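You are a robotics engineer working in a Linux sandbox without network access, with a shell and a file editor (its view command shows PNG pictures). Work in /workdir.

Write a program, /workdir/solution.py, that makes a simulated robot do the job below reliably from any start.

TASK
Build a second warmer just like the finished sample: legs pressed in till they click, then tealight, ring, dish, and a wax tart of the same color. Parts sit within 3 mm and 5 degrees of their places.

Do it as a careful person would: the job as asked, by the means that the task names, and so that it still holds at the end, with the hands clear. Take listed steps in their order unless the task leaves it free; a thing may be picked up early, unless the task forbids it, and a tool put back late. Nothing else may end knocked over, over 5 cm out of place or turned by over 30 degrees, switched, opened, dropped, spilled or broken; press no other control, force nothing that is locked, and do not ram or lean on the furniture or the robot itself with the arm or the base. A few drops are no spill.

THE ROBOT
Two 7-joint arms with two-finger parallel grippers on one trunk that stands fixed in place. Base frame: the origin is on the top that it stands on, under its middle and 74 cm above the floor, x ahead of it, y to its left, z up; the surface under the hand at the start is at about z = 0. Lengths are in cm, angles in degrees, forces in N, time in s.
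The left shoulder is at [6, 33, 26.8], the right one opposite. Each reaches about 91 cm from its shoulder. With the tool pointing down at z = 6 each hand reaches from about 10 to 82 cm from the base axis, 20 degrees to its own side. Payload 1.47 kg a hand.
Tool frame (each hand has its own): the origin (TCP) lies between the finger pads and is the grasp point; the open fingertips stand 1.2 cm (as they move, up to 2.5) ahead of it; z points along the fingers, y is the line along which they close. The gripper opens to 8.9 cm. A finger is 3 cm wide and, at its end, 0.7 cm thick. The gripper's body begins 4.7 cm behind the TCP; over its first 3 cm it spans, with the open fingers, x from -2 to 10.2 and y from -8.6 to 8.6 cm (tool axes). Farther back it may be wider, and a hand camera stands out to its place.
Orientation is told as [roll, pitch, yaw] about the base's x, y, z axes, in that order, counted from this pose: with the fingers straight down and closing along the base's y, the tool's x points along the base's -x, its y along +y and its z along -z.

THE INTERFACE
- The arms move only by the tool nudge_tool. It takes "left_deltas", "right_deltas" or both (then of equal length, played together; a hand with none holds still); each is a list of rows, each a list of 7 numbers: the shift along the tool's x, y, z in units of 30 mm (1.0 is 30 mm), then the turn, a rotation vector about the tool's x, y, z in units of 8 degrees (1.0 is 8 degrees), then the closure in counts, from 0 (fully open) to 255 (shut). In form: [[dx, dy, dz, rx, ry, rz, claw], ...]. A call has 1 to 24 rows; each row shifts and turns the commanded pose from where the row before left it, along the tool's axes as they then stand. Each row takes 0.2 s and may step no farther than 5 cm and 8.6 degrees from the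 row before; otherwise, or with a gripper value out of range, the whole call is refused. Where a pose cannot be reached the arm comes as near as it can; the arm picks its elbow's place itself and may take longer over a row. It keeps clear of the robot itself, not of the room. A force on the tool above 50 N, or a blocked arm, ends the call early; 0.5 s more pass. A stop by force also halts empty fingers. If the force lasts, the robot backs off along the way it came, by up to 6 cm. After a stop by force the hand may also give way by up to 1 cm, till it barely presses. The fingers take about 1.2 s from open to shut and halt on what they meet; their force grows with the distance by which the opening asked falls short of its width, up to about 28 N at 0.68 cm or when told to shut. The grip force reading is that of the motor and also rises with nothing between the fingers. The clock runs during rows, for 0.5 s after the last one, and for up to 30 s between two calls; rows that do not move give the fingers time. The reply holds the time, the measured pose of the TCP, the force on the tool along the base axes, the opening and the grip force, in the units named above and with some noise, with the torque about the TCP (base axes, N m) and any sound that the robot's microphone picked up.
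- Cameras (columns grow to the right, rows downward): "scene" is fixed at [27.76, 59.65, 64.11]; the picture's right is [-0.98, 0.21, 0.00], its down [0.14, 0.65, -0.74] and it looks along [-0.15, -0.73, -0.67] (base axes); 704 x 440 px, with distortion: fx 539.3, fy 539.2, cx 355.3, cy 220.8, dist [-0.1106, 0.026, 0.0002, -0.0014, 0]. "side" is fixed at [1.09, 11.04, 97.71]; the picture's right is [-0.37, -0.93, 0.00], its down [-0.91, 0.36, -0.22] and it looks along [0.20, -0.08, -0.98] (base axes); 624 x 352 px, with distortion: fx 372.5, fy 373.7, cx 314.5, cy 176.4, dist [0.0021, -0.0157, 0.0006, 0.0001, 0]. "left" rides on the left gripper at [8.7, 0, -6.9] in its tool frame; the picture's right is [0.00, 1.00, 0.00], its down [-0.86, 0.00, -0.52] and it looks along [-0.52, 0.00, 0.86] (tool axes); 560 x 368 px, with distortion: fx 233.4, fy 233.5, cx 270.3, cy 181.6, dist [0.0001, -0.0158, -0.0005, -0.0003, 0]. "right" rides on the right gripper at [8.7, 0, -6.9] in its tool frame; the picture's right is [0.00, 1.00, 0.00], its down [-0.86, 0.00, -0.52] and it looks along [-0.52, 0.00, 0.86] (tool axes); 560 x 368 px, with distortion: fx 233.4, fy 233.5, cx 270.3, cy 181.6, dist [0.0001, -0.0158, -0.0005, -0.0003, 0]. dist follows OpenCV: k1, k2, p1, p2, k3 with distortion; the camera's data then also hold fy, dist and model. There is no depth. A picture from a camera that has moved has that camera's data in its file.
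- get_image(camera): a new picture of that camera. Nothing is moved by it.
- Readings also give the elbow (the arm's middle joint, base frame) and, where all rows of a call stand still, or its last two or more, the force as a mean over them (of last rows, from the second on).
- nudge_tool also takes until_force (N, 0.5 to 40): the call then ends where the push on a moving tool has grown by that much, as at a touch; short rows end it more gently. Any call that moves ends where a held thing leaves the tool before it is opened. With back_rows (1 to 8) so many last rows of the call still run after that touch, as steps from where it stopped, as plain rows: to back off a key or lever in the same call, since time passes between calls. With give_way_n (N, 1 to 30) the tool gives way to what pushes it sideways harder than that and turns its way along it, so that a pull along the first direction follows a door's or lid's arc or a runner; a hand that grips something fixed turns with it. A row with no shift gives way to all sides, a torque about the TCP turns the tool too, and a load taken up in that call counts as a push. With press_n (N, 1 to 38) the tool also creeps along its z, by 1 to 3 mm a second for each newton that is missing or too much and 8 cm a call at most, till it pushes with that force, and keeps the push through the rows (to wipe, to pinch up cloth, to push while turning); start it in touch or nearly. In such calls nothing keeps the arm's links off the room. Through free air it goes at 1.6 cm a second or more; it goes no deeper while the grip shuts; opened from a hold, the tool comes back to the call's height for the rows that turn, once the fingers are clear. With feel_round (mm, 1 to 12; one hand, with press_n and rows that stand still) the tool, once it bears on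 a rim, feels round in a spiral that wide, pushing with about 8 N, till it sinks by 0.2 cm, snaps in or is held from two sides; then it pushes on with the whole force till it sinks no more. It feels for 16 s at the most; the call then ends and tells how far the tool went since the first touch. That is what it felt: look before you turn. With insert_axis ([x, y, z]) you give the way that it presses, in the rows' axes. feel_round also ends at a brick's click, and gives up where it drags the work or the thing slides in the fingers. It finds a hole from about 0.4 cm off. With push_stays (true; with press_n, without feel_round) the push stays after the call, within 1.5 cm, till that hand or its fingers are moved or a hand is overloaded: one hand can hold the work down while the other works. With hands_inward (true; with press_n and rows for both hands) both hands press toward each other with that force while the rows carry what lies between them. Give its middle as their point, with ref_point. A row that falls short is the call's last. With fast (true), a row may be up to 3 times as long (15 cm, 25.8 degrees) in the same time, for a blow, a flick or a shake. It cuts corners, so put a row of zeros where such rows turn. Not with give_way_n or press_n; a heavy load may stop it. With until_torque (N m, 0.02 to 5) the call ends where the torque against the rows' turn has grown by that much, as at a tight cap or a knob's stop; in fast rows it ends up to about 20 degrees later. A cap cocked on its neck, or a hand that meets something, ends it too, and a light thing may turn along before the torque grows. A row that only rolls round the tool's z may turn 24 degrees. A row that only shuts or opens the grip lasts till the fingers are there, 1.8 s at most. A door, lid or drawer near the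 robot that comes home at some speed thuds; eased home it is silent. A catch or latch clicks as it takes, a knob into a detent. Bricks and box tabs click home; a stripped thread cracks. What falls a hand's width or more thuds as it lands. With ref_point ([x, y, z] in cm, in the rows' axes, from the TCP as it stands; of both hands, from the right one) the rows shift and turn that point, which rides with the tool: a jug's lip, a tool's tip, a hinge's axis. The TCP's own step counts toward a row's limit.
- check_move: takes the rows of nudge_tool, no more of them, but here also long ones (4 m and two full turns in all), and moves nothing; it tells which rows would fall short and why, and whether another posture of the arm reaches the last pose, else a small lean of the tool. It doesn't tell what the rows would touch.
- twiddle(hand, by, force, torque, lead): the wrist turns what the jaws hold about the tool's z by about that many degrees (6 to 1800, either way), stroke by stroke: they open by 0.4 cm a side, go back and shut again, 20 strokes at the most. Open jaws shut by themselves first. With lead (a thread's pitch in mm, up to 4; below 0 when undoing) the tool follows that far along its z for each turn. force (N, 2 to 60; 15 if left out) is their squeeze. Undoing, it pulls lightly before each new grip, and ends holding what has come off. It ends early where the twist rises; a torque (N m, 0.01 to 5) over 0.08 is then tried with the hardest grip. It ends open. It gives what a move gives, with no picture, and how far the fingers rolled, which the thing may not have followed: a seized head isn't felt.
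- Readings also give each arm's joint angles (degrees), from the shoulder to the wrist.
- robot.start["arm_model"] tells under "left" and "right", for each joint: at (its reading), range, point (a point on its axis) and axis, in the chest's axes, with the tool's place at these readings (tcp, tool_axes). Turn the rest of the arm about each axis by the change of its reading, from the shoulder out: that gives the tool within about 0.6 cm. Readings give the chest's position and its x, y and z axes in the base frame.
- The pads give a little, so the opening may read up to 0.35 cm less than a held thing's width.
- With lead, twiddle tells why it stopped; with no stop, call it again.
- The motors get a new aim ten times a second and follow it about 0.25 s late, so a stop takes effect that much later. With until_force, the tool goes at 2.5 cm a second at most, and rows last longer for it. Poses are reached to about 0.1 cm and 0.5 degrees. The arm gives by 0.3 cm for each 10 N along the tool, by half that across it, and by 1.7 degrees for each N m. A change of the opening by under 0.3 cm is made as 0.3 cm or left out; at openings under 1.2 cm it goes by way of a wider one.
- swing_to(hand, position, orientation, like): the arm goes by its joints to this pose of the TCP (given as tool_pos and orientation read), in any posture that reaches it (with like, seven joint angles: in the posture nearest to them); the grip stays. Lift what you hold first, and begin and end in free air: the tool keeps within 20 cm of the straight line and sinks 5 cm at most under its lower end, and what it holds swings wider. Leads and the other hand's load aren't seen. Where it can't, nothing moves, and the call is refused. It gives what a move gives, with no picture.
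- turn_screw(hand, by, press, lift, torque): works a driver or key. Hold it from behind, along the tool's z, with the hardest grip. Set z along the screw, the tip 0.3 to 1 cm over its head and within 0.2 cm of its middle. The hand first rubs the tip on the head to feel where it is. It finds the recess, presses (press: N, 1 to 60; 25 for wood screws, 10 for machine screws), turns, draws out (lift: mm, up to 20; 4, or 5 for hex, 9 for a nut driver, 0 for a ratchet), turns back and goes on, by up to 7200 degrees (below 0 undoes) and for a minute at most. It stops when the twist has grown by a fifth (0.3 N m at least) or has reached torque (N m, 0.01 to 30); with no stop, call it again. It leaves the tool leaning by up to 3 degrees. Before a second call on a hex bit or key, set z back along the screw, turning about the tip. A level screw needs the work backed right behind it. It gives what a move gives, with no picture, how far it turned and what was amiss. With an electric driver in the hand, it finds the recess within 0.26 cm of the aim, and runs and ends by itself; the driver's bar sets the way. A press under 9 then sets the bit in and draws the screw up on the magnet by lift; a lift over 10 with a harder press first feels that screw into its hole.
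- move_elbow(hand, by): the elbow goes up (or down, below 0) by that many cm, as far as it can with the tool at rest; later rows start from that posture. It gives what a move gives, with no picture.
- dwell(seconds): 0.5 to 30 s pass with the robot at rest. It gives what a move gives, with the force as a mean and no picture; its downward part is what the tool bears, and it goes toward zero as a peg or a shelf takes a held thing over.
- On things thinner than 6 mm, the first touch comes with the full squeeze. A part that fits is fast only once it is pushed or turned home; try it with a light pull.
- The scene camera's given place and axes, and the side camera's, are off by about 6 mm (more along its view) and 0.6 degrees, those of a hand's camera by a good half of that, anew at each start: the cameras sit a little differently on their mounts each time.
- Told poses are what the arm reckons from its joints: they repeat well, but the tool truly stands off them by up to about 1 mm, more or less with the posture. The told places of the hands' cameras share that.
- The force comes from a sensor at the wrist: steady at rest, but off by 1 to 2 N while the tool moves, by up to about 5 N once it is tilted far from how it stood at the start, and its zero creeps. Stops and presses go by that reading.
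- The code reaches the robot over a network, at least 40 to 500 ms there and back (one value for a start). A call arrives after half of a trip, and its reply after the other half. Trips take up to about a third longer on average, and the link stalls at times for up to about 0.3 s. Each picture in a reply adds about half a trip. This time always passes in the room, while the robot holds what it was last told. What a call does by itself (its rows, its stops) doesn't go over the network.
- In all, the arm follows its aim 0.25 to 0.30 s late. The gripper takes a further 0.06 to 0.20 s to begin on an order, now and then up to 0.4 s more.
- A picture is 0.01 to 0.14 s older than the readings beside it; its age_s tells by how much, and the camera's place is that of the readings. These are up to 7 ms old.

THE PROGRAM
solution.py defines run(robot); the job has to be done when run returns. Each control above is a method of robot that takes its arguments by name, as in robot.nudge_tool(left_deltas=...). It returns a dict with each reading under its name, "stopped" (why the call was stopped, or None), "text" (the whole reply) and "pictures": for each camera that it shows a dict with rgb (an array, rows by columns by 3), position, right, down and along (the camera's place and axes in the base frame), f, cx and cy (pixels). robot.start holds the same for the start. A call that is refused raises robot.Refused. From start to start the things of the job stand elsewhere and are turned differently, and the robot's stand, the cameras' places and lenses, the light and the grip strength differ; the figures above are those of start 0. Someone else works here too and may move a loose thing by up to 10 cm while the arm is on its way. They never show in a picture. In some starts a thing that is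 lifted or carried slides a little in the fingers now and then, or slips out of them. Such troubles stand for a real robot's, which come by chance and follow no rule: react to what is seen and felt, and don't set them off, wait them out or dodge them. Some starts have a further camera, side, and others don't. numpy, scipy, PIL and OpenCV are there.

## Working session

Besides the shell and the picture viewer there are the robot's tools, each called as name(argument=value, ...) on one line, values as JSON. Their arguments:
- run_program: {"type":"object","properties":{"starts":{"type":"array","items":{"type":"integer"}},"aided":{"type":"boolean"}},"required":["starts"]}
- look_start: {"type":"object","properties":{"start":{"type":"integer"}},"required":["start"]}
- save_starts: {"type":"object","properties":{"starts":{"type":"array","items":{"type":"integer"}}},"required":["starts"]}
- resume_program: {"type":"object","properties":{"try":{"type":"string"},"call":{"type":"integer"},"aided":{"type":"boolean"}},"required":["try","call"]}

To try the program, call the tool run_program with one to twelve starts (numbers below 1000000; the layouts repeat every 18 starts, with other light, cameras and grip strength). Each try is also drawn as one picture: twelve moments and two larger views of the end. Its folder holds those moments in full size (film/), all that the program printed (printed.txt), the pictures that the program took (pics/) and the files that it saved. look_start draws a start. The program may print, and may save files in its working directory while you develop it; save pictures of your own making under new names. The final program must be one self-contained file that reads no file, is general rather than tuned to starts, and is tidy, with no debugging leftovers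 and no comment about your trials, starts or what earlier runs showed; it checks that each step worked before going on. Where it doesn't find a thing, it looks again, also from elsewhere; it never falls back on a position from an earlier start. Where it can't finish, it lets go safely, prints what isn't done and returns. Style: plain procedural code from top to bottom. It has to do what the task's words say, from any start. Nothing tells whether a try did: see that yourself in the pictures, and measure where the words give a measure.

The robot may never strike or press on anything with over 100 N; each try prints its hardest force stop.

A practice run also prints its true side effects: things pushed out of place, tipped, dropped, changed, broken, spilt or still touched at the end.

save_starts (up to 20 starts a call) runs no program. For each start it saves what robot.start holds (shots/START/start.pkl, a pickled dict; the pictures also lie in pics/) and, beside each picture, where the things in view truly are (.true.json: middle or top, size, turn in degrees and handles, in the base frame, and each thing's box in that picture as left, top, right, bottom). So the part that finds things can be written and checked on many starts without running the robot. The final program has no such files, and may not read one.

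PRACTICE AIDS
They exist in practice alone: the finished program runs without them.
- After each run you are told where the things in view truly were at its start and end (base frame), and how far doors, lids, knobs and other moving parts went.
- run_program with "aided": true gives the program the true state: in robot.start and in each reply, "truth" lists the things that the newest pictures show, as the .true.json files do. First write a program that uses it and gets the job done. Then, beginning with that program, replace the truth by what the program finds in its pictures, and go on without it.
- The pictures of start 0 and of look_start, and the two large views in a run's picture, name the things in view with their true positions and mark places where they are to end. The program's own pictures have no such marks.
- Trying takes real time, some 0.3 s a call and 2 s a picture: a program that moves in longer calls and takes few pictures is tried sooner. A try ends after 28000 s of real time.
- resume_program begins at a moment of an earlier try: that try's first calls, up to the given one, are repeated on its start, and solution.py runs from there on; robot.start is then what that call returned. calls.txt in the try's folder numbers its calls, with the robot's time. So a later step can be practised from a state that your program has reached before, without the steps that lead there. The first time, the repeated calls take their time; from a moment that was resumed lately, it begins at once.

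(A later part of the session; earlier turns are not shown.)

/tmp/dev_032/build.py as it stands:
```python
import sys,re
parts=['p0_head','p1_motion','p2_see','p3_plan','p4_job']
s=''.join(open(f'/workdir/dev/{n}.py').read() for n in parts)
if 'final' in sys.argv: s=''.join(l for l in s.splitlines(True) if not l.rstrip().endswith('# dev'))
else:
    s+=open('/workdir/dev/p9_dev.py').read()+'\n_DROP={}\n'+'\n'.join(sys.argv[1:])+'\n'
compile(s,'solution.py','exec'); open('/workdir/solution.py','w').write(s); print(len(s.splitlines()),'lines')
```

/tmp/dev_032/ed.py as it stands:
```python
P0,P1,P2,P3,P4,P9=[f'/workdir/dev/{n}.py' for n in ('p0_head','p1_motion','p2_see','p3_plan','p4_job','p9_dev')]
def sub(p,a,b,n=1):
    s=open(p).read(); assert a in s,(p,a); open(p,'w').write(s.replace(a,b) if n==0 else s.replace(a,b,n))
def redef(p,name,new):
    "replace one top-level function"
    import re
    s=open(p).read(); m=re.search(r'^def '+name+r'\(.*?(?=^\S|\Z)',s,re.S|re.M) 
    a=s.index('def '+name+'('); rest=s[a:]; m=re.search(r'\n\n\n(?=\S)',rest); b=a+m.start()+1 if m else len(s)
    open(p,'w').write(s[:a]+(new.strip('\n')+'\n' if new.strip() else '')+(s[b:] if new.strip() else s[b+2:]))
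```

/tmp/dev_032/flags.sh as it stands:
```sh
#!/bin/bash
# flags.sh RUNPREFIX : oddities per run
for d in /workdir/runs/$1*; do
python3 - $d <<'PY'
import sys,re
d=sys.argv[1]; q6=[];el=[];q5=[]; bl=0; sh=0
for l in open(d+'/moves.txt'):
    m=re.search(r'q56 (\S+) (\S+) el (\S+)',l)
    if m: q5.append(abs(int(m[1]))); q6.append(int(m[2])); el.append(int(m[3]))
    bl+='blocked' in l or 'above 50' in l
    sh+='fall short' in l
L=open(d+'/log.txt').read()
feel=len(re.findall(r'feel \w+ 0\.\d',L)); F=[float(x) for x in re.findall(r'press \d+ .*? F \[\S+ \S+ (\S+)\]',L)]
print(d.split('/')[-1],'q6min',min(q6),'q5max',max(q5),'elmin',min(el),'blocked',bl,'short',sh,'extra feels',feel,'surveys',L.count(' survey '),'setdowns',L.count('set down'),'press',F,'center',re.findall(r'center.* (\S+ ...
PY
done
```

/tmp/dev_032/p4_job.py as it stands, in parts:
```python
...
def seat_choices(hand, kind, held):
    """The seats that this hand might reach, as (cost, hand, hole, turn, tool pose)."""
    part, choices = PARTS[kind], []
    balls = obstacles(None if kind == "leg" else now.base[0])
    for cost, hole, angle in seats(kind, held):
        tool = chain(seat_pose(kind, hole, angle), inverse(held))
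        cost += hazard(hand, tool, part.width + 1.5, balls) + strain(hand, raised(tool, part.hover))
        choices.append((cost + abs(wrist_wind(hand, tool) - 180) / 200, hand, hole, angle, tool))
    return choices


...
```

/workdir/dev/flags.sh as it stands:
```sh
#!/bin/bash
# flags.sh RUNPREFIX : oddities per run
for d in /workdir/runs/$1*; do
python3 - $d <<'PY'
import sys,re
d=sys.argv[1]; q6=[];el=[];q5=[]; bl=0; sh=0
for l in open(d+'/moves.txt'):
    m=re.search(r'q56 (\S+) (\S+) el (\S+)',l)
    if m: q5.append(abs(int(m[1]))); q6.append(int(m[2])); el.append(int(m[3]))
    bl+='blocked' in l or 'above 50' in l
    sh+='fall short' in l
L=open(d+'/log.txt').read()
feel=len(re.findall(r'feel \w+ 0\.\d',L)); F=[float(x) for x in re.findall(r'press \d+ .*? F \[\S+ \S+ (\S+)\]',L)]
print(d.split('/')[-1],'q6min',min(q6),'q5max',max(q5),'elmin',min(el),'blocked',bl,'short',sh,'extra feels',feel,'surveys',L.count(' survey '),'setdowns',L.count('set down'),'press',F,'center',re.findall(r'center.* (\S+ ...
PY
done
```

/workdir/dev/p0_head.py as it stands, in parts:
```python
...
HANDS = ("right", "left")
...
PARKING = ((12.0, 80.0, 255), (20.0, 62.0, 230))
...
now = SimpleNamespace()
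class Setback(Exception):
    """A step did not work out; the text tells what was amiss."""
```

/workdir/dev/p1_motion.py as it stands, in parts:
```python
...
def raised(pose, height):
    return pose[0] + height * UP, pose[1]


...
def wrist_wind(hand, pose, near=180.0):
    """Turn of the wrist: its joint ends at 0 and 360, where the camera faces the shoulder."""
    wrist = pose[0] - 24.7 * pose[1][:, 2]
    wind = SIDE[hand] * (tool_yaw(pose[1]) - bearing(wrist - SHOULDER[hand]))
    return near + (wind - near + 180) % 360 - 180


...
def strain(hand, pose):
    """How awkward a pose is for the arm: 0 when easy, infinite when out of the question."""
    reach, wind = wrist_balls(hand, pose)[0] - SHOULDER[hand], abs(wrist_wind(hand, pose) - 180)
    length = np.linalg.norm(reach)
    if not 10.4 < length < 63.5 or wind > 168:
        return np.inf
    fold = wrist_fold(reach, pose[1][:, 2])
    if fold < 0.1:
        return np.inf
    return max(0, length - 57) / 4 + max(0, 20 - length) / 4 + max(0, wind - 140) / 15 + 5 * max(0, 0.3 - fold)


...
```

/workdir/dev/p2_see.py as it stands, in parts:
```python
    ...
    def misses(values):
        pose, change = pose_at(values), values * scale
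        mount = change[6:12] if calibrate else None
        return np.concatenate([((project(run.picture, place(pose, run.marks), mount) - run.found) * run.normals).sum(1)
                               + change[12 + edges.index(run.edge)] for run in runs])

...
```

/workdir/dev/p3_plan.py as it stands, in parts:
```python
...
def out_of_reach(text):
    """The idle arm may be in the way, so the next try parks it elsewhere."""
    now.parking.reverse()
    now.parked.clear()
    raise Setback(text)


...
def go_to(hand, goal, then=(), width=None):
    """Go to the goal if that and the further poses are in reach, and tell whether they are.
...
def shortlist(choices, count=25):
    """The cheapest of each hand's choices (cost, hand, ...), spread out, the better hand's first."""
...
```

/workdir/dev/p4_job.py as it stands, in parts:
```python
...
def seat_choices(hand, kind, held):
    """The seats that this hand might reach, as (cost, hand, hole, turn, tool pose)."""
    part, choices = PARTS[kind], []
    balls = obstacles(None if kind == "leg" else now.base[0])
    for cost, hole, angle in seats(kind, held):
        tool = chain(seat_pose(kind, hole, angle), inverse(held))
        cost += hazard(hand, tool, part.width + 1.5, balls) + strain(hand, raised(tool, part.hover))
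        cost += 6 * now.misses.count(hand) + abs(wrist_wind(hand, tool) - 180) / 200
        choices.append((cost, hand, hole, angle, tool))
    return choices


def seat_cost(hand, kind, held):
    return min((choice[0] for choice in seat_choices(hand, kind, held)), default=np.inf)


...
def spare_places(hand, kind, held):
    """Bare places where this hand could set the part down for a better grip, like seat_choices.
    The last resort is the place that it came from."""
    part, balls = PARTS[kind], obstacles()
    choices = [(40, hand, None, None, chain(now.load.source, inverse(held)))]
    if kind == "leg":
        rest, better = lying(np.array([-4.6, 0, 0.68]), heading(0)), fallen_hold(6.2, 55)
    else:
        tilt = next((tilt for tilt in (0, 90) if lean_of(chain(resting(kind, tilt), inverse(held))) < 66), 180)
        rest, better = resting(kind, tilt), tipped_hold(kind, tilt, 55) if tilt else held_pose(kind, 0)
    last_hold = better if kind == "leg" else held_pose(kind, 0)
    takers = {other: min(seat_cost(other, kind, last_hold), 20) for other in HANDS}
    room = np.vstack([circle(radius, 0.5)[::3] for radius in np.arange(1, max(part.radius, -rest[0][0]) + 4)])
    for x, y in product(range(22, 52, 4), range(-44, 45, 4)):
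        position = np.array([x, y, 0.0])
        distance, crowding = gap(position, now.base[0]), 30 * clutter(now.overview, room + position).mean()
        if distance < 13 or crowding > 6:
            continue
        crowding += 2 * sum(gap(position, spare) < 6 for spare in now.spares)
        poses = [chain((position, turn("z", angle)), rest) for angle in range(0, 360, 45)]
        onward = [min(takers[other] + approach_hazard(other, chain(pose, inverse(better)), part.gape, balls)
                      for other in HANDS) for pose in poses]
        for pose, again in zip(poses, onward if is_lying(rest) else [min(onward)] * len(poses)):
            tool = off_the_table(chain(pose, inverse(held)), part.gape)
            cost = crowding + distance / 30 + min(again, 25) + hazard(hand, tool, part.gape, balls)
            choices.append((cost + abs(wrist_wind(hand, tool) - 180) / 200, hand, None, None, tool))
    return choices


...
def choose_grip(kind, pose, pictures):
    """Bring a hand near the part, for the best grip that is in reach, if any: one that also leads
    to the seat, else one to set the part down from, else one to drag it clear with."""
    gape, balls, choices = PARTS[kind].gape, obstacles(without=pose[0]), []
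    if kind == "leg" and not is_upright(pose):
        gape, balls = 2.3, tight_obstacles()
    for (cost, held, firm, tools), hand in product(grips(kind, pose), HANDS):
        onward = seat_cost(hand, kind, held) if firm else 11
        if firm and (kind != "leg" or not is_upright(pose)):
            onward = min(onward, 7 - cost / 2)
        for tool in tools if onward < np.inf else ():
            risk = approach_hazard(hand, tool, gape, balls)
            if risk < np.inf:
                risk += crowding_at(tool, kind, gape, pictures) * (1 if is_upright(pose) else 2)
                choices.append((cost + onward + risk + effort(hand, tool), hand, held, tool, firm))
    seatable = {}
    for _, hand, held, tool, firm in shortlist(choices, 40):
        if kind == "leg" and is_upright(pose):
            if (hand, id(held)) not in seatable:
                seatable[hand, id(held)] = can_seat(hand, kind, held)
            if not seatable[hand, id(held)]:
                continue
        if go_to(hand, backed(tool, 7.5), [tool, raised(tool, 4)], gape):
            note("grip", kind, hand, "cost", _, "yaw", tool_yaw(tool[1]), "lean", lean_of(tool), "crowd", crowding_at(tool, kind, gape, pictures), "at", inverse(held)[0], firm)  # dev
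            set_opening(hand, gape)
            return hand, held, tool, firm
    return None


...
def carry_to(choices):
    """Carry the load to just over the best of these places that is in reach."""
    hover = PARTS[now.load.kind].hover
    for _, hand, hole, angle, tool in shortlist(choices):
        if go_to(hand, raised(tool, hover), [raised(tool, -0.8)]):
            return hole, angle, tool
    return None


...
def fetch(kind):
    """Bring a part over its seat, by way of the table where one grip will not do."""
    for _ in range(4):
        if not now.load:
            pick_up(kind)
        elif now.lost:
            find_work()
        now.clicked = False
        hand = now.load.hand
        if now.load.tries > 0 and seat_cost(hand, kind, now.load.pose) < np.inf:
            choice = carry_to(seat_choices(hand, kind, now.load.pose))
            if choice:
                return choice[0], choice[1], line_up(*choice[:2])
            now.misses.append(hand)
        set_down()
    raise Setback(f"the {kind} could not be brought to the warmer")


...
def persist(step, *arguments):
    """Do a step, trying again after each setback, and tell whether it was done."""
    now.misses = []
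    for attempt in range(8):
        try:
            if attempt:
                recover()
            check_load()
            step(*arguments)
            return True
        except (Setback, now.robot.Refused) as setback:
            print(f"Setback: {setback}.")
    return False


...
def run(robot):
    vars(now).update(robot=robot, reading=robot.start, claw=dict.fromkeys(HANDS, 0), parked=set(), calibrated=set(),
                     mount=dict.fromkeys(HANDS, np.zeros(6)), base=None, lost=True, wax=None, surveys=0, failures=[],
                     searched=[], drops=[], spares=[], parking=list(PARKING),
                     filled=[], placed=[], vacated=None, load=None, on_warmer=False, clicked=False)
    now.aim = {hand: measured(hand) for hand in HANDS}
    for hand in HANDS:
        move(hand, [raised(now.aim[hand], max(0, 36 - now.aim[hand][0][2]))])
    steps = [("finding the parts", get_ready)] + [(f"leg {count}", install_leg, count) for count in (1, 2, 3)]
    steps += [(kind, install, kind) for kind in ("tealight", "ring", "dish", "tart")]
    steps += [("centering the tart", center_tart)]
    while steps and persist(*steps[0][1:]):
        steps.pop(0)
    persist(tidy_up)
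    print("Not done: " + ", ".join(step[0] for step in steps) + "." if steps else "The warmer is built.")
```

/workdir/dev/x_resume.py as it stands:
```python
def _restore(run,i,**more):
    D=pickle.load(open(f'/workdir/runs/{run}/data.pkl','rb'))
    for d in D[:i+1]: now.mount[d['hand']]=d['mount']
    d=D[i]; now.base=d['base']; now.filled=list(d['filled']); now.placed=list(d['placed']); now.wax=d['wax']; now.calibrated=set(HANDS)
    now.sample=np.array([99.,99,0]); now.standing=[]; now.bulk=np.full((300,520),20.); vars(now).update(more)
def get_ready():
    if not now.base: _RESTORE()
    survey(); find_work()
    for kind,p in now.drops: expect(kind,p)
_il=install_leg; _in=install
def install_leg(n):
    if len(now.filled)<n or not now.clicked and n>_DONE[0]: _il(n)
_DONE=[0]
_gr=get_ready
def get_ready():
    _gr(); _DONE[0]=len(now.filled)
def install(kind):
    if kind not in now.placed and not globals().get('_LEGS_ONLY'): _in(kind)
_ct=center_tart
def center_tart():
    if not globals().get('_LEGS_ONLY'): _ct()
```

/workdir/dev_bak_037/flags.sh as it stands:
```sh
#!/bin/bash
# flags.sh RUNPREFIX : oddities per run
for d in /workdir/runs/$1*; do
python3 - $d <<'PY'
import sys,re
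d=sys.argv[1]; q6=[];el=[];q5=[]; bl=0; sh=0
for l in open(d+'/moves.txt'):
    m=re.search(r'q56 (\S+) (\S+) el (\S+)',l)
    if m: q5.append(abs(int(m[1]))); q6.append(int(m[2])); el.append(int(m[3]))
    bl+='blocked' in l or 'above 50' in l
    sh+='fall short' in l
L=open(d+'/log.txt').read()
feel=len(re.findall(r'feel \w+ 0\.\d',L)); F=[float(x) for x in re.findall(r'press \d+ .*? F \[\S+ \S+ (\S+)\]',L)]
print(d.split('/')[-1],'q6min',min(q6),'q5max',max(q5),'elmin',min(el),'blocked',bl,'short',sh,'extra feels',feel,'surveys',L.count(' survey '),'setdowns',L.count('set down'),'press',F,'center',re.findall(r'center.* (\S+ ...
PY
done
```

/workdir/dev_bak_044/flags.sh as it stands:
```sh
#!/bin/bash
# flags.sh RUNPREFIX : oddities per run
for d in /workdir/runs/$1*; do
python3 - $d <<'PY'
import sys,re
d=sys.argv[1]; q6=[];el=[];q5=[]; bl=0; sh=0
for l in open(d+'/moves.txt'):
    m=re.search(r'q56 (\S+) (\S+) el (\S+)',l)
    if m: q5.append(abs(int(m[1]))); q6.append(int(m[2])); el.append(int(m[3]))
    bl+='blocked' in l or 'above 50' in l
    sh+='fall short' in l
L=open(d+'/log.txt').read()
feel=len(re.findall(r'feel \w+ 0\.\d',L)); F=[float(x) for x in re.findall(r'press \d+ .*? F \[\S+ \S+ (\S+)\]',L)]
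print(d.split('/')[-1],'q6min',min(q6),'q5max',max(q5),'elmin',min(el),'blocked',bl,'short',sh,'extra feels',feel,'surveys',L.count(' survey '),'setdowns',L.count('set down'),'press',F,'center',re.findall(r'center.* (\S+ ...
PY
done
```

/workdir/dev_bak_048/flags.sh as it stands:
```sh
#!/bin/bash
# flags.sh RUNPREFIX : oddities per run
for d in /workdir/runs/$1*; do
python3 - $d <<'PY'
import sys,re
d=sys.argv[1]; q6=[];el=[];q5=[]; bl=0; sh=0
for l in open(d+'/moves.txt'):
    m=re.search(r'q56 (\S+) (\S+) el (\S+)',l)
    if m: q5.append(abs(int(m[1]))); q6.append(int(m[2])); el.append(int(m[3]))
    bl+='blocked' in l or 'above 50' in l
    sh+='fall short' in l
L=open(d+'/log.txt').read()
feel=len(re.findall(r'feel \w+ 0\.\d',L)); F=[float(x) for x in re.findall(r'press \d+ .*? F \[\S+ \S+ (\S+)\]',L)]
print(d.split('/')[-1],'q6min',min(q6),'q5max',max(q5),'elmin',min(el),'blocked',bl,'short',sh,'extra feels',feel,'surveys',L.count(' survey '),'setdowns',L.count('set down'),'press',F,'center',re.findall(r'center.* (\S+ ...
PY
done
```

```bash
cd /workdir; bash dev/flags.sh 051 | cut -c1-170; echo; head -34 runs/051_start171/log.txt | cut -c1-150
```

```text
051_start168 q6min 24 q5max 57 elmin 43 blocked 0 short 20 extra feels 0 surveys 1 setdowns 0 press [20.1, 19.3, 23.2, 17.8] center ['0.01']
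051_start169 q6min 29 q5max 72 elmin 30 blocked 0 short 0 extra feels 0 surveys 1 setdowns 0 press [18.2, 17.6, 24.9] center ['0.17', '0.09']
051_start170 q6min 23 q5max 50 elmin 44 blocked 0 short 31 extra feels 0 surveys 1 setdowns 1 press [19.4, 12.0, 17.7] center ['0.13']
051_start171 q6min 27 q5max 79 elmin 34 blocked 0 short 27 extra feels 8 surveys 1 setdowns 1 press [17.3, 17.1, 12.7] center ['0.10']
051_start172 q6min 24 q5max 89 elmin 13 blocked 0 short 80 extra feels 0 surveys 1 setdowns 22 press [13.8, 19.5, 10.0] center ['0.13']
051_start173 q6min 36 q5max 69 elmin 33 blocked 0 short 4 extra feels 0 surveys 1 setdowns 0 press [19.0, 19.8, 26.1] center ['0.07']
051_start174 q6min 36 q5max 72 elmin 23 blocked 0 short 9 extra feels 3 surveys 1 setdowns 2 press [8.9, 20.1, 18.7] center ['0.04']
051_start175 q6min 29 q5max 67 elmin 34 blocked 0 short 1 extra feels 0 surveys 1 setdowns 0 press [19.3, 20.1, 17.0, 17.4] center ['0.03']
051_start176 q6min 27 q5max 70 elmin 37 blocked 0 short 1 extra feels 1 surveys 1 setdowns 0 press [16.6, 18.5, 14.4] center ['0.06']
051_start177 q6min 18 q5max 85 elmin 27 blocked 0 short 36 extra feels 2 surveys 1 setdowns 0 press [21.6, 21.3, 14.4] center ['0.10']
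051_start178 q6min 26 q5max 63 elmin 30 blocked 0 short 0 extra feels 0 surveys 1 setdowns 0 press [18.8, 18.5, 16.2] center ['0.01']
051_start179 q6min 42 q5max 82 elmin 25 blocked 0 short 9 extra feels 0 surveys 1 setdowns 0 press [19.6, 18.4, 13.5] center ['0.07']

58 #7 survey [44.80 -2.20 0.00] [-0.05 0.41] standing 3 base 0.91 [20.  5.] leg 0.91 [34. 10.] tealight 0.85 [47. 10.] ring 0.88 [ 19. -14.] dish 0.94
69 #8 work 0.00 [19.19 4.52 -0.04] 0.14 
69 #8 find work 0.94 [19.19 4.55 -0.06] 51.08 
92 #12 calibrate left 0.28 [0.18 0.18 0.21 -0.01 0.01 0.00] [18.86 3.84 0.00] 
92 #12 PRINT Setback: the views of the base do not agree. 
101 #13 work 0.05 [19.04 4.67 -0.01] 48.29 
101 #13 find work 0.96 [12.77 -2.24 -0.07] 58.61 
125 #17 calibrate left 0.82 [0.00 -0.01 0.00 0.00 0.01 -0.00] [12.64 -2.32 0.00] 
161 #21 calibrate right 0.93 [0.03 -0.06 -0.76 -0.01 -0.00 0.00] [12.58 -2.17 0.00] 
166 #22 recognize leg 0.94 [33.45 10.51 1.30] 
171 #22 grip leg right cost 0.22 yaw -105.00 lean 0.00 crowd 0.00 at [0.00 0.00 7.73] True 
172 #23 pregrasp leg 0.94 [33.49 10.51 1.30] 
184 #24 load leg 0.92 [0.02 0.01 0.06] in tool [0.01 -0.06 7.68] [14.33 -5.26 5.22] 
184 #24 work 0.96 [12.56 -2.20 0.01] 58.62 
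191 #24 feel leg 0 0 left 0.14 True off [0.03 0.01] 
195 #24 press 5 [0.01 -0.01 -0.16] F [-0.40 -4.00 17.30] True 
203 #25 recognize leg 0.94 [34.48 20.42 1.30] 
207 #25 grip leg right cost 0.17 yaw -105.00 lean 0.00 crowd 0.00 at [0.00 0.00 7.73] True 
208 #26 pregrasp leg 0.84 [34.51 20.43 1.30] 
223 #27 load leg 0.92 [-0.05 0.06 -0.02] in tool [0.05 -0.01 7.74] [14.36 0.98 5.22] 
223 #27 work 0.90 [12.60 -2.13 0.05] 58.81 
229 #27 feel leg 0 0 left 0.81 True off [-0.05 0.03] 
234 #27 feel leg 0.13 0 left 0.81 True off [0.02 0.02] 
238 #27 feel leg 0.13 180 left 0.82 True off [-0.04 -0.08] 
243 #27 feel leg 0.13 90 left 0.81 True off [-0.02 0.03] 
248 #27 feel leg 0.13 270 left 0.80 True off [0.06 -0.07] 
252 #27 feel leg 0.26 0 left 1.43 True off [-0.05 0.07] 
255 #27 feel leg 0.26 180 left 1.41 True off [0.05 -0.01] 
260 #27 feel leg 0.26 90 left 1.04 True off [-0.00 0.04] 
264 #27 feel leg 0.26 270 left 1.39 True off [0.05 -0.05] 
266 #27 PRINT Setback: the leg did not go into its seat. 
274 #28 load leg 0.94 [-0.06 0.02 -0.68] in tool [-0.01 -0.03 8.42] [8.97 -2.03 4.57] 
274 #28 work 0.96 [12.64 -2.17 0.00] 58.35 
280 #28 feel leg 0 0 left 0.18 True off [0.03 0.02] 
```

```bash
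cd /workdir && grep -v "pregrasp\| bar \|leg stands" runs/051_start172/log.txt | cut -c1-135 | sed -n 1,82p; echo ...; grep -n "grip tealight" runs/051_start172/log.txt | tail -5 | cut -c1-135; grep "set down tealight" runs/051_start172/log.txt | awk '{printf "%s%s ",$8,$9}'
```

```text
68 #7 survey [44.80 2.90 0.00] [-0.03 0.38] standing 3 base 0.95 [ 24. -29.] leg 0.59 [35. 21.] tealight 0.90 [25.  8.] ring 0.87 [ 15.
79 #8 work 0.76 [22.31 -28.30 0.30] 114.15 
112 #12 calibrate left 0.93 [0.24 -0.37 0.50 0.01 0.01 -0.01] [22.84 -28.46 0.00] 
153 #16 calibrate right 0.95 [-0.47 -0.13 0.34 0.01 0.01 0.01] [22.84 -28.53 0.00] 
159 #17 recognize leg 0.93 [35.64 21.29 1.30] 
166 #17 grip leg right cost 2.22 yaw -105.00 lean 0.00 crowd 0.00 at [0.00 0.00 7.73] True 
183 #18 PRINT Setback: the leg slipped out of the fingers. 
200 #21 fallen 0.61 0.78 0.37 0.38 0.79 0.62 [-0.86 -0.51 -0.04] [24.57 -30.55 3.16] 
207 #21 grip leg right cost 13.97 yaw -149.43 lean 15.71 crowd 2.40 at [2.34 0.00 3.05] True 
223 #23 load leg 0.93 [0.04 -0.05 -0.09] in tool [3.66 0.05 1.33] [29.29 -40.85 4.07] 
230 #23 set down leg left 0.29 [29.25 -40.75 0.69] 
238 #24 work 0.96 [22.83 -28.58 -0.03] 113.83 
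257 #27 fallen 0.50 0.72 0.51 0.74 0.74 0.47 [-0.71 -0.70 -0.03] [25.92 -43.90 0.70] 
274 #27 PRINT Setback: the right arm fell short of its goal. 
305 #30 fallen 0.47 0.66 0.46 0.67 0.70 0.51 [-0.71 -0.70 -0.03] [25.91 -43.90 0.68] 
321 #30 PRINT Setback: the right arm fell short of its goal. 
344 #33 fallen 0.51 0.66 0.48 0.70 0.68 0.54 [-0.71 -0.70 -0.03] [25.91 -43.90 0.72] 
363 #33 grip leg right cost 3.24 yaw 44.71 lean 36.61 crowd 0.00 at [2.43 -0.00 6.42] True 
382 #35 load leg 0.91 [0.06 -0.01 -0.00] in tool [-3.88 -0.07 5.68] [26.52 -29.04 5.14] 
382 #35 work 0.89 [22.84 -28.56 -0.01] 113.50 
390 #35 feel leg 0 0 left 0.11 True off [0.03 -0.02] 
393 #35 press 3 [0.05 0.03 -0.15] F [-0.70 0.20 13.80] True 
404 #36 recognize leg 0.85 [36.63 26.19 1.30] 
425 #36 grip leg left cost 2.77 yaw -255.00 lean 0.00 crowd 0.00 at [0.00 0.00 7.73] True 
446 #38 load leg 0.92 [0.09 0.04 -0.03] in tool [0.02 -0.09 7.75] [21.54 -25.19 5.12] 
446 #38 work 0.97 [22.86 -28.42 -0.11] 114.33 
453 #38 feel leg 0 0 left 0.20 True off [0.01 0.01] 
463 #38 press 9 [-0.02 0.04 -0.21] F [-1.10 2.20 19.50] True 
475 #39 recognize leg 0.94 [37.66 31.23 1.30] 
479 #39 grip leg left cost 1.32 yaw -180.00 lean 0.00 crowd 0.00 at [0.00 0.00 7.73] True 
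499 #40 PRINT Setback: the leg slipped out of the fingers. 
532 #43 fallen 0.38 0.45 0.32 0.34 0.82 0.59 [-0.52 -0.75 -0.42] [17.90 -34.59 2.00] 
556 #43 grip leg left cost 16.77 yaw 55.02 lean 10.46 crowd 2.46 at [2.43 0.00 2.58] True 
572 #44 PRINT Setback: the leg slipped out of the fingers. 
582 #45 work 0.88 [22.92 -28.39 0.01] 114.41 
614 #48 fallen 0.43 0.69 0.41 0.71 0.71 0.48 [-0.94 -0.34 -0.03] [30.37 -42.09 0.77] 
625 #48 grip leg right cost 7.95 yaw -159.90 lean 16.06 crowd 0.02 at [2.34 0.00 6.45] True 
643 #50 load leg 0.60 [-0.04 0.03 0.04] in tool [6.85 0.04 0.18] [33.94 -31.41 4.15] 
650 #50 set down leg left 0.35 [34.00 -31.40 0.68] 
675 #53 fallen 0.45 0.77 0.45 0.77 0.77 0.45 [0.00 -1.00 -0.03] [34.02 -36.01 0.70] 
701 #53 grip leg right cost 2.04 yaw -89.80 lean 46.69 crowd 0.00 at [2.36 0.00 6.93] True 
726 #55 load leg 0.81 [0.13 0.01 0.00] in tool [3.18 -0.05 6.59] [20.94 -31.34 5.19] 
726 #55 work 0.93 [22.89 -28.46 -0.00] 114.37 
734 #55 feel leg 0 0 left 0.13 True off [0.03 -0.02] 
738 #55 press 3 [0.01 -0.04 -0.11] F [-2.50 -1.10 10.00] True 
751 #56 recognize tealight 0.83 [25.23 7.96 0.00] 
774 #56 grip tealight left cost 3.20 yaw 90.00 lean 0.00 crowd 0.01 at [0.40 -0.00 3.57] True 
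793 #58 load tealight 0.91 [0.03 0.03 -0.03] in tool [-0.46 -0.04 3.60] [37.98 -15.97 11.43] 
802 #58 set down tealight left 0.14 [38.00 -16.00 0.00] 
811 #59 recognize tealight 0.90 [38.07 -16.09 0.00] 
834 #59 grip tealight right cost 6.25 yaw -150.00 lean 0.00 crowd 0.12 at [0.40 -0.00 3.57] True 
852 #61 load tealight 0.77 [0.02 -0.03 0.01] in tool [-0.45 0.04 3.56] [25.98 -0.03 11.45] 
861 #61 set down tealight left 0.20 [26.00 0.00 0.00] 
869 #62 recognize tealight 0.83 [26.07 0.02 0.00] 
874 #62 grip tealight right cost 7.00 yaw -120.00 lean 0.00 crowd 0.00 at [0.40 -0.00 3.57] True 
892 #64 load tealight 0.75 [0.02 -0.06 0.00] in tool [-0.42 0.06 3.56] [30.02 15.91 11.47] 
902 #64 set down tealight left 0.19 [30.00 16.00 0.00] 
911 #65 recognize tealight 0.85 [30.11 16.00 0.00] 
916 #65 grip tealight right cost 7.01 yaw -120.00 lean 0.00 crowd 0.00 at [0.40 -0.00 3.57] True 
936 #67 load tealight 0.62 [0.05 -0.01 0.04] in tool [-0.45 0.04 3.58] [42.03 16.04 11.52] 
946 #67 set down tealight left 0.25 [42.00 16.00 0.00] 
950 #67 PRINT Setback: the tealight could not be brought to the warmer. 
958 #68 recognize tealight 0.83 [42.07 16.08 0.00] 
963 #68 grip tealight right cost 7.20 yaw -90.00 lean 0.00 crowd 0.00 at [0.40 -0.00 3.57] True 
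981 #70 load tealight 0.72 [0.05 -0.02 -0.02] in tool [-0.43 0.10 3.60] [50.00 15.96 11.47] 
990 #70 set down tealight left 0.19 [50.00 16.00 0.00] 
1002 #71 recognize tealight 0.88 [49.96 16.07 0.00] 
1011 #71 grip tealight right cost 8.14 yaw -90.00 lean 0.00 crowd 0.14 at [0.40 -0.00 3.57] True 
1032 #73 load tealight 0.68 [0.04 0.02 0.09] in tool [-0.45 0.02 3.46] [30.16 8.01 11.56] 
1042 #73 set down tealight left 0.34 [30.00 8.00 0.00] 
1052 #74 recognize tealight 0.88 [30.18 8.04 0.00] 
1058 #74 grip tealight right cost 7.34 yaw -165.00 lean 0.00 crowd 0.06 at [0.40 -0.00 3.57] True 
1078 #76 load tealight 0.65 [-0.00 -0.01 0.08] in tool [-0.37 0.07 3.45] [22.04 11.99 11.59] 
1087 #76 set down tealight left 0.31 [22.00 12.00 0.00] 
1096 #77 recognize tealight 0.85 [21.98 11.93 0.00] 
1101 #77 grip tealight right cost 7.07 yaw -105.00 lean 0.00 crowd 0.05 at [0.40 -0.00 3.57] True 
1124 #79 load tealight 0.87 [0.06 0.04 -0.01] in tool [-0.54 -0.03 3.59] [38.03 -7.91 11.55] 
1134 #79 set down tealight left 0.21 [38.00 -8.00 0.00] 
1139 #79 PRINT Setback: the tealight could not be brought to the warmer. 
1148 #80 recognize tealight 0.88 [38.06 -7.99 0.00] 
1155 #80 grip tealight right cost 8.14 yaw 75.00 lean 0.00 crowd 0.09 at [0.40 -0.00 3.57] True 
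1180 #82 load tealight 0.67 [0.04 -0.04 -0.04] in tool [-0.36 0.05 3.61] [38.01 -16.00 11.42] 
...
173:1519 #104 grip tealight right cost 7.20 yaw -90.00 lean 0.00 crowd 0.00 at [0.40 -0.00 3.57] True 
178:1571 #107 grip tealight right cost 8.77 yaw -0.00 lean 0.00 crowd 0.16 at [0.40 -0.00 3.57] True 
183:1621 #110 grip tealight right cost 8.16 yaw -90.00 lean 0.00 crowd 0.14 at [0.40 -0.00 3.57] True 
188:1669 #113 grip tealight right cost 7.32 yaw -165.00 lean 0.00 crowd 0.06 at [0.40 -0.00 3.57] True 
194:1721 #116 grip tealight right cost 8.17 yaw 75.00 lean 0.00 crowd 0.12 at [0.40 -0.00 3.57] True 
[38.00-16.00 [26.000.00 [30.0016.00 [42.0016.00 [50.0016.00 [30.008.00 [22.0012.00 [38.00-8.00 [38.00-16.00 [26.000.00 [46.0024.00 [30.0032.00 [26.0024.00 [38.00-24.00 [30.0016.00 [42.0016.00 [34.000.00 [50.0016.00 [30.008.00 [38.00-8.00 
```

```bash
cd /workdir && awk '$1>735 && $1<856' runs/051_start172/moves.txt | cut -c1-330 | grep -v "until_force" | head -40; echo ....; sed -n '194,202p' runs/051_start172/log.txt | cut -c1-140
```

```text
735.3 right 1 {} [21.18, -33.74, 8.74] [0.4, -44.5, 98.9] F [-1.1, 0.6, 3.6] w 1.15 q56 41 83 el 54  
736.4 right 1 {} [21.2, -33.8, 8.71] [0.4, -44.9, 98.9] F [-1.8, 0.7, 10.7] w 1.15 q56 40 82 el 54  
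737.5 right 1 {} [21.18, -33.76, 8.65] [-0.2, -44.7, 99.4] F [-3.3, -0.5, 11.2] w 1.15 q56 41 82 el 54 snap 
738.5 right 1 {} [21.13, -33.77, 8.63] [0.1, -44.3, 99.3] F [-2.7, -2.0, 0.5] w 1.15 q56 41 82 el 54  
740.0 right 1 {} [21.13, -33.77, 8.62] [0.1, -44.3, 99.3] F [-0.8, 0.9, 0.3] w 3.18 q56 41 82 el 54  
741.7 right 4 {} [21.3, -34.78, 9.78] [0.0, -44.3, 99.3] F [-0.7, 0.7, 0.5] w 3.18 q56 38 84 el 54  
743.0 right 2 {} [21.74, -37.12, 16.22] [0.0, -44.2, 99.3] F [-0.8, 0.5, 0.2] w 3.18 q56 32 98 el 53  
743.0 check right 6 [26.3 10.3 13. ] -120.0 [16, 16, 16, 16, 16, 13] every row is in reach
749.0 right 21 {} [26.29, 10.35, 15.82] [-0.1, -0.1, -119.7] F [-0.4, 0.0, 0.5] w 3.18 q56 54 75 el 45  
751.0 check right 1 [26.3 10.3 28. ] -119.9 [28] every row is in reach
751.0 check right 7 [ 12. -80.  33.] -255.0 [15, 17, 21, 25, 29, 33, 33] every row is in reach
758.4 right 24 {} [12.94, -72.83, 31.24] [-0.1, -0.3, 115.7] F [-0.3, 0.3, 0.5] w 3.18 q56 0 77 el 56  
759.8 right 2 {} [11.84, -80.04, 32.86] [0.0, -0.4, 104.9] F [-0.1, 0.0, 0.1] w 3.18 q56 0 80 el 56  
762.0 check left 9 [25.2  7.6  7.6] 90.0 [33, 28, 24, 20, 15, 15, 11, 4, 8] every row is in reach
769.3 left 24 {} [25.9, 13.36, 15.57] [0.0, -0.2, 103.2] F [-0.2, -0.4, -0.5] w 5.4 q56 8 55 el 54  
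770.8 left 2 {} [25.12, 7.61, 15.52] [0.2, 0.0, 90.0] F [-0.2, -0.3, -0.3] w 5.4 q56 9 52 el 56  
775.3 left 1 {} [25.18, 7.52, 11.13] [0.2, 0.0, 90.0] F [0.0, -0.4, -0.2] w 5.4 q56 8 42 el 56  
784.2 left 1 {} [25.16, 7.62, 3.57] [-0.2, 0.1, 90.0] F [-0.1, -0.6, 0.0] w 3.74 q56 3 24 el 56  
785.5 left 2 {} [25.13, 7.58, 6.61] [-0.2, 0.1, 90.0] F [-0.3, -0.7, -0.9] w 3.74 q56 7 31 el 56  
785.5 check left 6 [ 22.6 -28.8   4.4] 54.4 [9, 10, 17, 17, 17, 4] left hand would fall short: row 4, 5, 6 (row 4: the arm would meet the other arm; short by 8.6 cm and 8.0 degrees; no clear posture reaches the last pose from here; it does with the tool turned by [-15.0, -2.0, 0.0] degrees about the base axes)
785.5 check left 6 [ 23.3 -28.5   4.4] -185.6 [9, 11, 17, 17, 17, 4] left hand would fall short: row 4, 5, 6 (row 4: the arm would meet the other arm; short by 1.8 cm and 4.0 degrees; no clear posture reaches the last pose from here; it does with the tool turned by [-12.0, -9.0, 0.0] degrees about the base axes)
785.5 check left 5 [ 38.  -16.4   2.8] -270.0 [16, 16, 16, 15, 3] every row is in reach
791.5 left 11 {} [37.9, -16.4, 15.83] [-0.2, 0.1, 90.0] F [-0.3, -0.6, -0.7] w 3.74 q56 -11 61 el 51  
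803.7 left 1 {} [37.97, -16.44, 3.54] [-0.2, 0.1, 90.0] F [-0.2, -0.6, -0.4] w 4.92 q56 -15 46 el 47  
805.4 left 4 {} [37.94, -16.46, 5.12] [-0.2, 0.1, 90.0] F [-0.2, -0.4, -0.4] w 4.92 q56 -14 47 el 47  
806.7 left 2 {} [37.94, -16.39, 12.51] [-0.2, 0.1, 90.0] F [-0.3, -0.5, -0.7] w 4.92 q56 -12 56 el 50  
806.7 check left 3 [ 38.7 -18.6  13. ] -255.0 [15, 15, 13] every row is in reach
809.0 left 3 {} [38.78, -18.59, 15.37] [0.2, -0.2, 105.2] F [-0.2, -0.5, -0.2] w 4.92 q56 -10 63 el 49  
810.8 check left 7 [12. 80. 33.] -105.0 [20, 20, 21, 25, 29, 33, 33] every row is in reach
818.0 left 24 {} [15.42, 68.25, 30.57] [0.1, 0.0, -123.3] F [-0.4, -0.7, -0.3] w 4.92 q56 -25 83 el 53  
819.7 left 3 {} [12.29, 80.06, 33.02] [0.4, 0.2, -105.0] F [-0.6, -0.2, -0.5] w 4.92 q56 -8 80 el 56  
821.9 check right 9 [ 38.4 -15.9   7.6] -150.0 [33, 29, 24, 23, 23, 23, 11, 4, 8] every row is in reach
828.1 right 21 {} [38.47, -15.81, 22.72] [0.1, -0.2, -150.1] F [-0.2, 0.5, 0.1] w 5.4 q56 25 68 el 54  
834.7 right 1 {} [38.41, -15.93, 11.07] [-0.1, 0.1, -150.1] F [-0.3, 0.5, 0.2] w 5.4 q56 25 44 el 55  
844.2 right 1 {} [38.38, -15.95, 3.57] [0.0, 0.1, -150.1] F [0.1, 0.3, 0.5] w 3.77 q56 22 28 el 55  
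845.7 right 3 {} [38.34, -16.03, 6.59] [0.0, 0.1, -150.2] F [-0.4, 0.4, 0.1] w 3.77 q56 9 32 el 56  
845.7 check right 5 [ 23.3 -28.5   4.4] -185.7 [17, 17, 17, 17, 4] right hand would fall short: row 5 (row 5: the arm would meet the robot's body; short by 0.6 cm and 0.0 degrees; another posture of the arm reaches the last pose)
845.7 check right 7 [ 23.3 -28.5   4.4] -185.7 [13, 30, 30, 23, 17, 17, 4] right hand would fall short: row 7 (row 7: the arm would meet the robot's body; short by 0.6 cm and 0.0 degrees; another posture of the arm reaches the last pose)
845.7 check right 5 [26.3  0.3  2.8] -135.1 [11, 11, 15, 15, 3] every row is in reach
850.8 right 8 {} [26.18, 0.34, 15.07] [0.2, 0.2, -134.7] F [-0.4, 0.6, -0.3] w 3.77 q56 30 55 el 54  
....
1721 #116 grip tealight right cost 8.17 yaw 75.00 lean 0.00 crowd 0.12 at [0.40 -0.00 3.57] True 
1722 #117 pregrasp tealight 0.91 [37.99 -7.96 0.00] 
1743 #118 load tealight 0.68 [0.04 -0.02 0.09] in tool [-0.39 0.00 3.46] [22.96 -28.54 13.17] 
1743 #118 work 0.97 [22.91 -28.49 -0.00] 114.17 
1754 #118 feel tealight 0 0 left 0.40 True off [-0.08 0.02] 
1765 #119 work 0.88 [22.86 -28.44 -0.00] 114.05 
1765 #119 seated tealight 0.66 [0.07 -0.01 -0.01] 0.92 [22.93 -28.45 1.64] 
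1771 #120 recognize ring 0.97 [14.96 -14.90 0.03] 
1794 #120 grip ring left cost 3.76 yaw 28.18 lean 0.34 crowd 0.58 at [1.62 -2.81 2.65] True 
```

```bash
cd /workdir && for r in runs/0*_start154 runs/0*_start136 runs/03*_start28 runs/04*_start28 runs/03*_start10 runs/04*_start10; do [ -f $r/moves.txt ] || continue; echo $r; grep -E "check \w+ [0-9]+ \[ ?2[23]\.[0-9] +-2[89]\.[0-9] +4\.[0-9]\]" $r/moves.txt | cut -c1-190 | head -4; done; echo; grep -E "check \w+ [0-9]+ \[ ?2[23]\.[0-9] +-2[89]\.[0-9] +4\.[0-9]\]" runs/051_start172/moves.txt | grep -o "short by [0-9.]* cm\|every row" | tr '\n' ';' | cut -c1-400; for t in 759 760 761; do grep "^$t" runs/051_start172/moves.txt | cut -c1-150; done; grep -n "" runs/051_start172/calls.txt | awk '$0 ~ / 75[0-9]\.| 76[0-3]\./' | cut -c1-120 | head
```

```text
runs/049_start154
698.9 check left 6 [ 23.1 -28.5   4.6] -189.9 [9, 12, 17, 17, 17, 5] every row is in reach
runs/037_start136
runs/032_start28
runs/043_start10

short by 8.6 cm;short by 1.8 cm;short by 0.6 cm;short by 0.6 cm;short by 6.9 cm;short by 7.0 cm;short by 7.0 cm;short by 6.2 cm;short by 6.0 cm;short by 6.2 cm;short by 6.2 cm;short by 6.0 cm;short by 6.2 cm;short by 6.0 cm;short by 6.2 cm;short by 6.2 cm;short by 6.0 cm;short by 7.2 cm;short by 5.9 cm;short by 5.9 cm;short by 6.0 cm;short by 6.0 cm;short by 5.5 cm;short by 5.6 cm;short by 6.2 cm;
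759.8 right 2 {} [11.84, -80.04, 32.86] [0.0, -0.4, 104.9] F [-0.1, 0.0, 0.1] w 3.18 q56 0 80 el 56  
760.9 right 1 {'until_force': 7} [12.04, -79.97, 33.07] [0.0, 0.4, 105.0] F [-0.3, 0.0, 0.2] w 3.18 q56 0 79 el 56  
446:446 751.0 s nudge_tool
447:447 751.3 s get_image
448:448 752.2 s check_move
449:449 752.6 s check_move
450:450 758.4 s nudge_tool
451:451 759.8 s nudge_tool
452:452 760.9 s nudge_tool
453:453 762.0 s move_elbow
454:454 762.4 s check_move
```

```bash
cd /workdir && grep -E "check \w+ [0-9]+ \[ ?2[23]\.[0-9] +-2[89]\.[0-9] +4\.[0-9]\]" runs/051_start172/moves.txt | sed -n '5p;6p;$p' | cut -c1-260;  grep -E "check \w+ [0-9]+ \[ ?2[23]\.[0-9] +-2[89]\.[0-9] +4\.[0-9]\]" runs/051_start172/moves.txt | tail -3 | cut -c1-200; grep -B1 -A1 "tealight.*lean\|feel tealight" runs/037_start136/log.txt runs/032_start28/log.txt | cut -c1-170 | head -24; grep -E "check \w+ [0-9]+ \[ ?2[0-9]\.[0-9] +-[23][0-9]\.[0-9] +4\.[0-9]\]" runs/037_start136/moves.txt runs/032_start28/moves.txt runs/043_start10/moves.txt| cut -c1-230 | head
```

```text
886.2 check right 5 [ 23.3 -28.5   4.4] -185.6 [11, 17, 17, 17, 4] right hand would fall short: row 5 (row 5: the arm would meet the robot's body; short by 6.9 cm and 0.0 degrees; another posture of the arm reaches the last pose)
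886.2 check right 8 [ 23.3 -28.5   4.4] -185.6 [11, 18, 30, 30, 23, 17, 17, 4] right hand would fall short: row 8 (row 8: the arm would meet the robot's body; short by 7.0 cm and 0.0 degrees; another posture of the arm reaches the last pose)
1733.3 check right 7 [ 22.8 -28.1   4.4] -65.6 [10, 11, 17, 17, 17, 17, 4] every row is in reach
1733.3 check right 5 [ 23.2 -28.5   4.4] -185.6 [11, 17, 17, 17, 4] right hand would fall short: row 5 (row 5: the arm would meet the robot's body; short by 0.8 cm and 0.0 degrees; another posture of 
1733.3 check right 8 [ 23.2 -28.5   4.4] -185.6 [10, 30, 30, 30, 23, 17, 17, 4] right hand would fall short: row 8 (row 8: the arm would meet the robot's body; short by 0.8 cm and 0.0 degrees; another
1733.3 check right 7 [ 22.8 -28.1   4.4] -65.6 [10, 11, 17, 17, 17, 17, 4] every row is in reach
runs/037_start136/log.txt-517 #31 recognize tealight 0.89 [25.23 7.89 0.00] 
runs/037_start136/log.txt:522 #31 grip tealight left cost 1.00 yaw -210.00 lean 0.00 crowd 0.19 at [0.40 -0.00 3.57] True 
runs/037_start136/log.txt-524 #32 pregrasp tealight 0.89 [25.18 7.86 0.00] 
--
runs/037_start136/log.txt-539 #33 work 0.94 [22.81 -28.60 0.03] 114.64 
runs/037_start136/log.txt:550 #33 feel tealight 0 0 left -0.01 True off [0.00 -0.02] 
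runs/037_start136/log.txt-559 #34 work 0.91 [22.82 -28.62 0.05] 114.70 
```

```bash
cd /workdir && python3 - <<'E'
import sys; sys.path.insert(0,'dev')
from ed import *
sub(P1,"if not 10.4 < length < 63.5 or wind > 168:","if not 9.6 < length < 63.5 or wind > 168:")
sub(P1,'''    return max(0, length - 57) / 4 + max(0, 20 - length) / 4 + max(0, wind - 140) / 15 + 5 * max(0, 0.3 - fold)
''','''    stretch = np.interp(length, [9.6, 10.4, 20, 57, 65], [8, 2.4, 0, 0, 2])
    return stretch + max(0, wind - 140) / 15 + 5 * max(0, 0.3 - fold)
''')
sub(P4,'''        cost += 6 * now.misses.count(hand) + abs(wrist_wind(hand, tool) - 180) / 200
        choices.append((cost, hand, hole, angle, tool))
''','''        choices.append((cost + abs(wrist_wind(hand, tool) - 180) / 200, hand, hole, angle, tool))
''')
sub(P4,"takers = {other: min(seat_cost(other, kind, last_hold), 20) for other in HANDS}","takers = {other: min(seat_cost(other, kind, last_hold) + 6 * now.misses.count(other), 20) for other in HANDS}")
sub(P4,'''            onward = min(onward, 7 - cost / 2)
''','''            onward = min(onward, 7 - cost / 2)
        onward += 4 * now.misses.count(hand)
''')
sub(P4,'''    for _, hand, hole, angle, tool in shortlist(choices):
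        if go_to(hand, raised(tool, hover), [raised(tool, -0.8)]):
            return hole, angle, tool
''','''    for margin, (_, hand, hole, angle, tool) in product((0.8, 0.2), shortlist(choices)):
        if go_to(hand, raised(tool, hover), [raised(tool, -margin)]):
            return hole, angle, tool
''')
sub(P4,'''by way of the table where one grip will not do."""
''','''by way of the table where one grip will not do."""
    now.misses = []
''')
sub(P4,'''    raise Setback(f"the {kind} could not be brought to the warmer")''','''    out_of_reach(f"the {kind} could not be brought to the warmer")''')
sub(P4,'''tell whether it was done."""
    now.misses = []
''','''tell whether it was done."""
''')
sub(P4,"searched=[], drops=[], spares=[], parking=list(PARKING),","misses=[], searched=[], drops=[], spares=[], parking=list(PARKING),")
E
grep -n "misses" dev/p3_plan.py dev/p4_job.py; sed -n '444,448p' runs/051_start172/calls.txt; grep -n " 743\.\| 738\." runs/051_start172/calls.txt
python3 dev/build.py "$(cat dev/x_resume.py)" "_RESTORE=lambda: _restore('051_start172',56)"
```

```text
dev/p4_job.py:403:    takers = {other: min(seat_cost(other, kind, last_hold) + 6 * now.misses.count(other), 20) for other in HANDS}
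dev/p4_job.py:445:        onward += 4 * now.misses.count(hand)
dev/p4_job.py:780:    now.misses = []
dev/p4_job.py:792:            now.misses.append(hand)
dev/p4_job.py:923:                     misses=[], searched=[], drops=[], spares=[], parking=list(PARKING),
444 743.9 s check_move
445 749.0 s nudge_tool
446 751.0 s nudge_tool
447 751.3 s get_image
448 752.2 s check_move
440:440 738.5 s nudge_tool
443:443 743.0 s nudge_tool
444:444 743.9 s check_move
1981 lines
```

resume_program(try="051_start172", call=446)

```text
start 172: the program ran to its end; ended at 1291 s after 368 calls; force stops 0; side effects: none; picture: runs/052_start172/film.png
truly, at the start (base frame, cm): warmer base middle [22.7, -28.5, 1.2], turned 145.0 degrees; tall tealight middle [25.1, 7.9, 1.1], turned 4.0 degrees; warmer ring middle [14.9, -14.9, 0.4], turned 88.0 degrees; warmer dish middle [9.9, 9.1, 1.3], turned -162.0 degrees; pink wax tart middle [18.9, 18.7, 0.9], turned -1.0 degrees; brass leg middle [37.6, 31.1, 5.9], turned -101.0 degrees; brass leg middle [36.6, 26.2, 5.9], turned -101.0 degrees; brass leg middle [35.6, 21.3, 5.9], turned -101.0 degrees; sample warmer middle [45.0, 3.0, 7.7], turned -90.0 degrees; leaflet middle [55.6, -35.0, 13.3], turned 90.0 degrees; leg block middle [36.6, 26.2, 1.0], turned -101.0 degrees; green wax tart middle [34.0, -22.0, 0.9], turned -90.0 degrees; ring rest middle [26.5, -12.0, 0.5], turned -90.0 degrees; carousel turntable middle [73.0, -7.0, 10.3], turned 90.0 degrees
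truly, at the end (base frame, cm): warmer base middle [22.8, -28.5, 1.2], turned 144.0 degrees; tall tealight middle [22.8, -28.5, 2.7], turned -70.0 degrees; warmer ring middle [22.9, -28.5, 10.0], turned 24.0 degrees; warmer dish middle [22.9, -28.4, 10.1], turned -92.0 degrees; pink wax tart middle [23.0, -28.4, 10.2], turned -52.0 degrees; brass leg middle [20.7, -31.4, 6.3], turned -96.0 degrees; brass leg middle [21.3, -25.2, 6.3], turned -88.0 degrees; brass leg middle [26.4, -28.8, 6.3], turned -81.0 degrees
The warmer is built.
```

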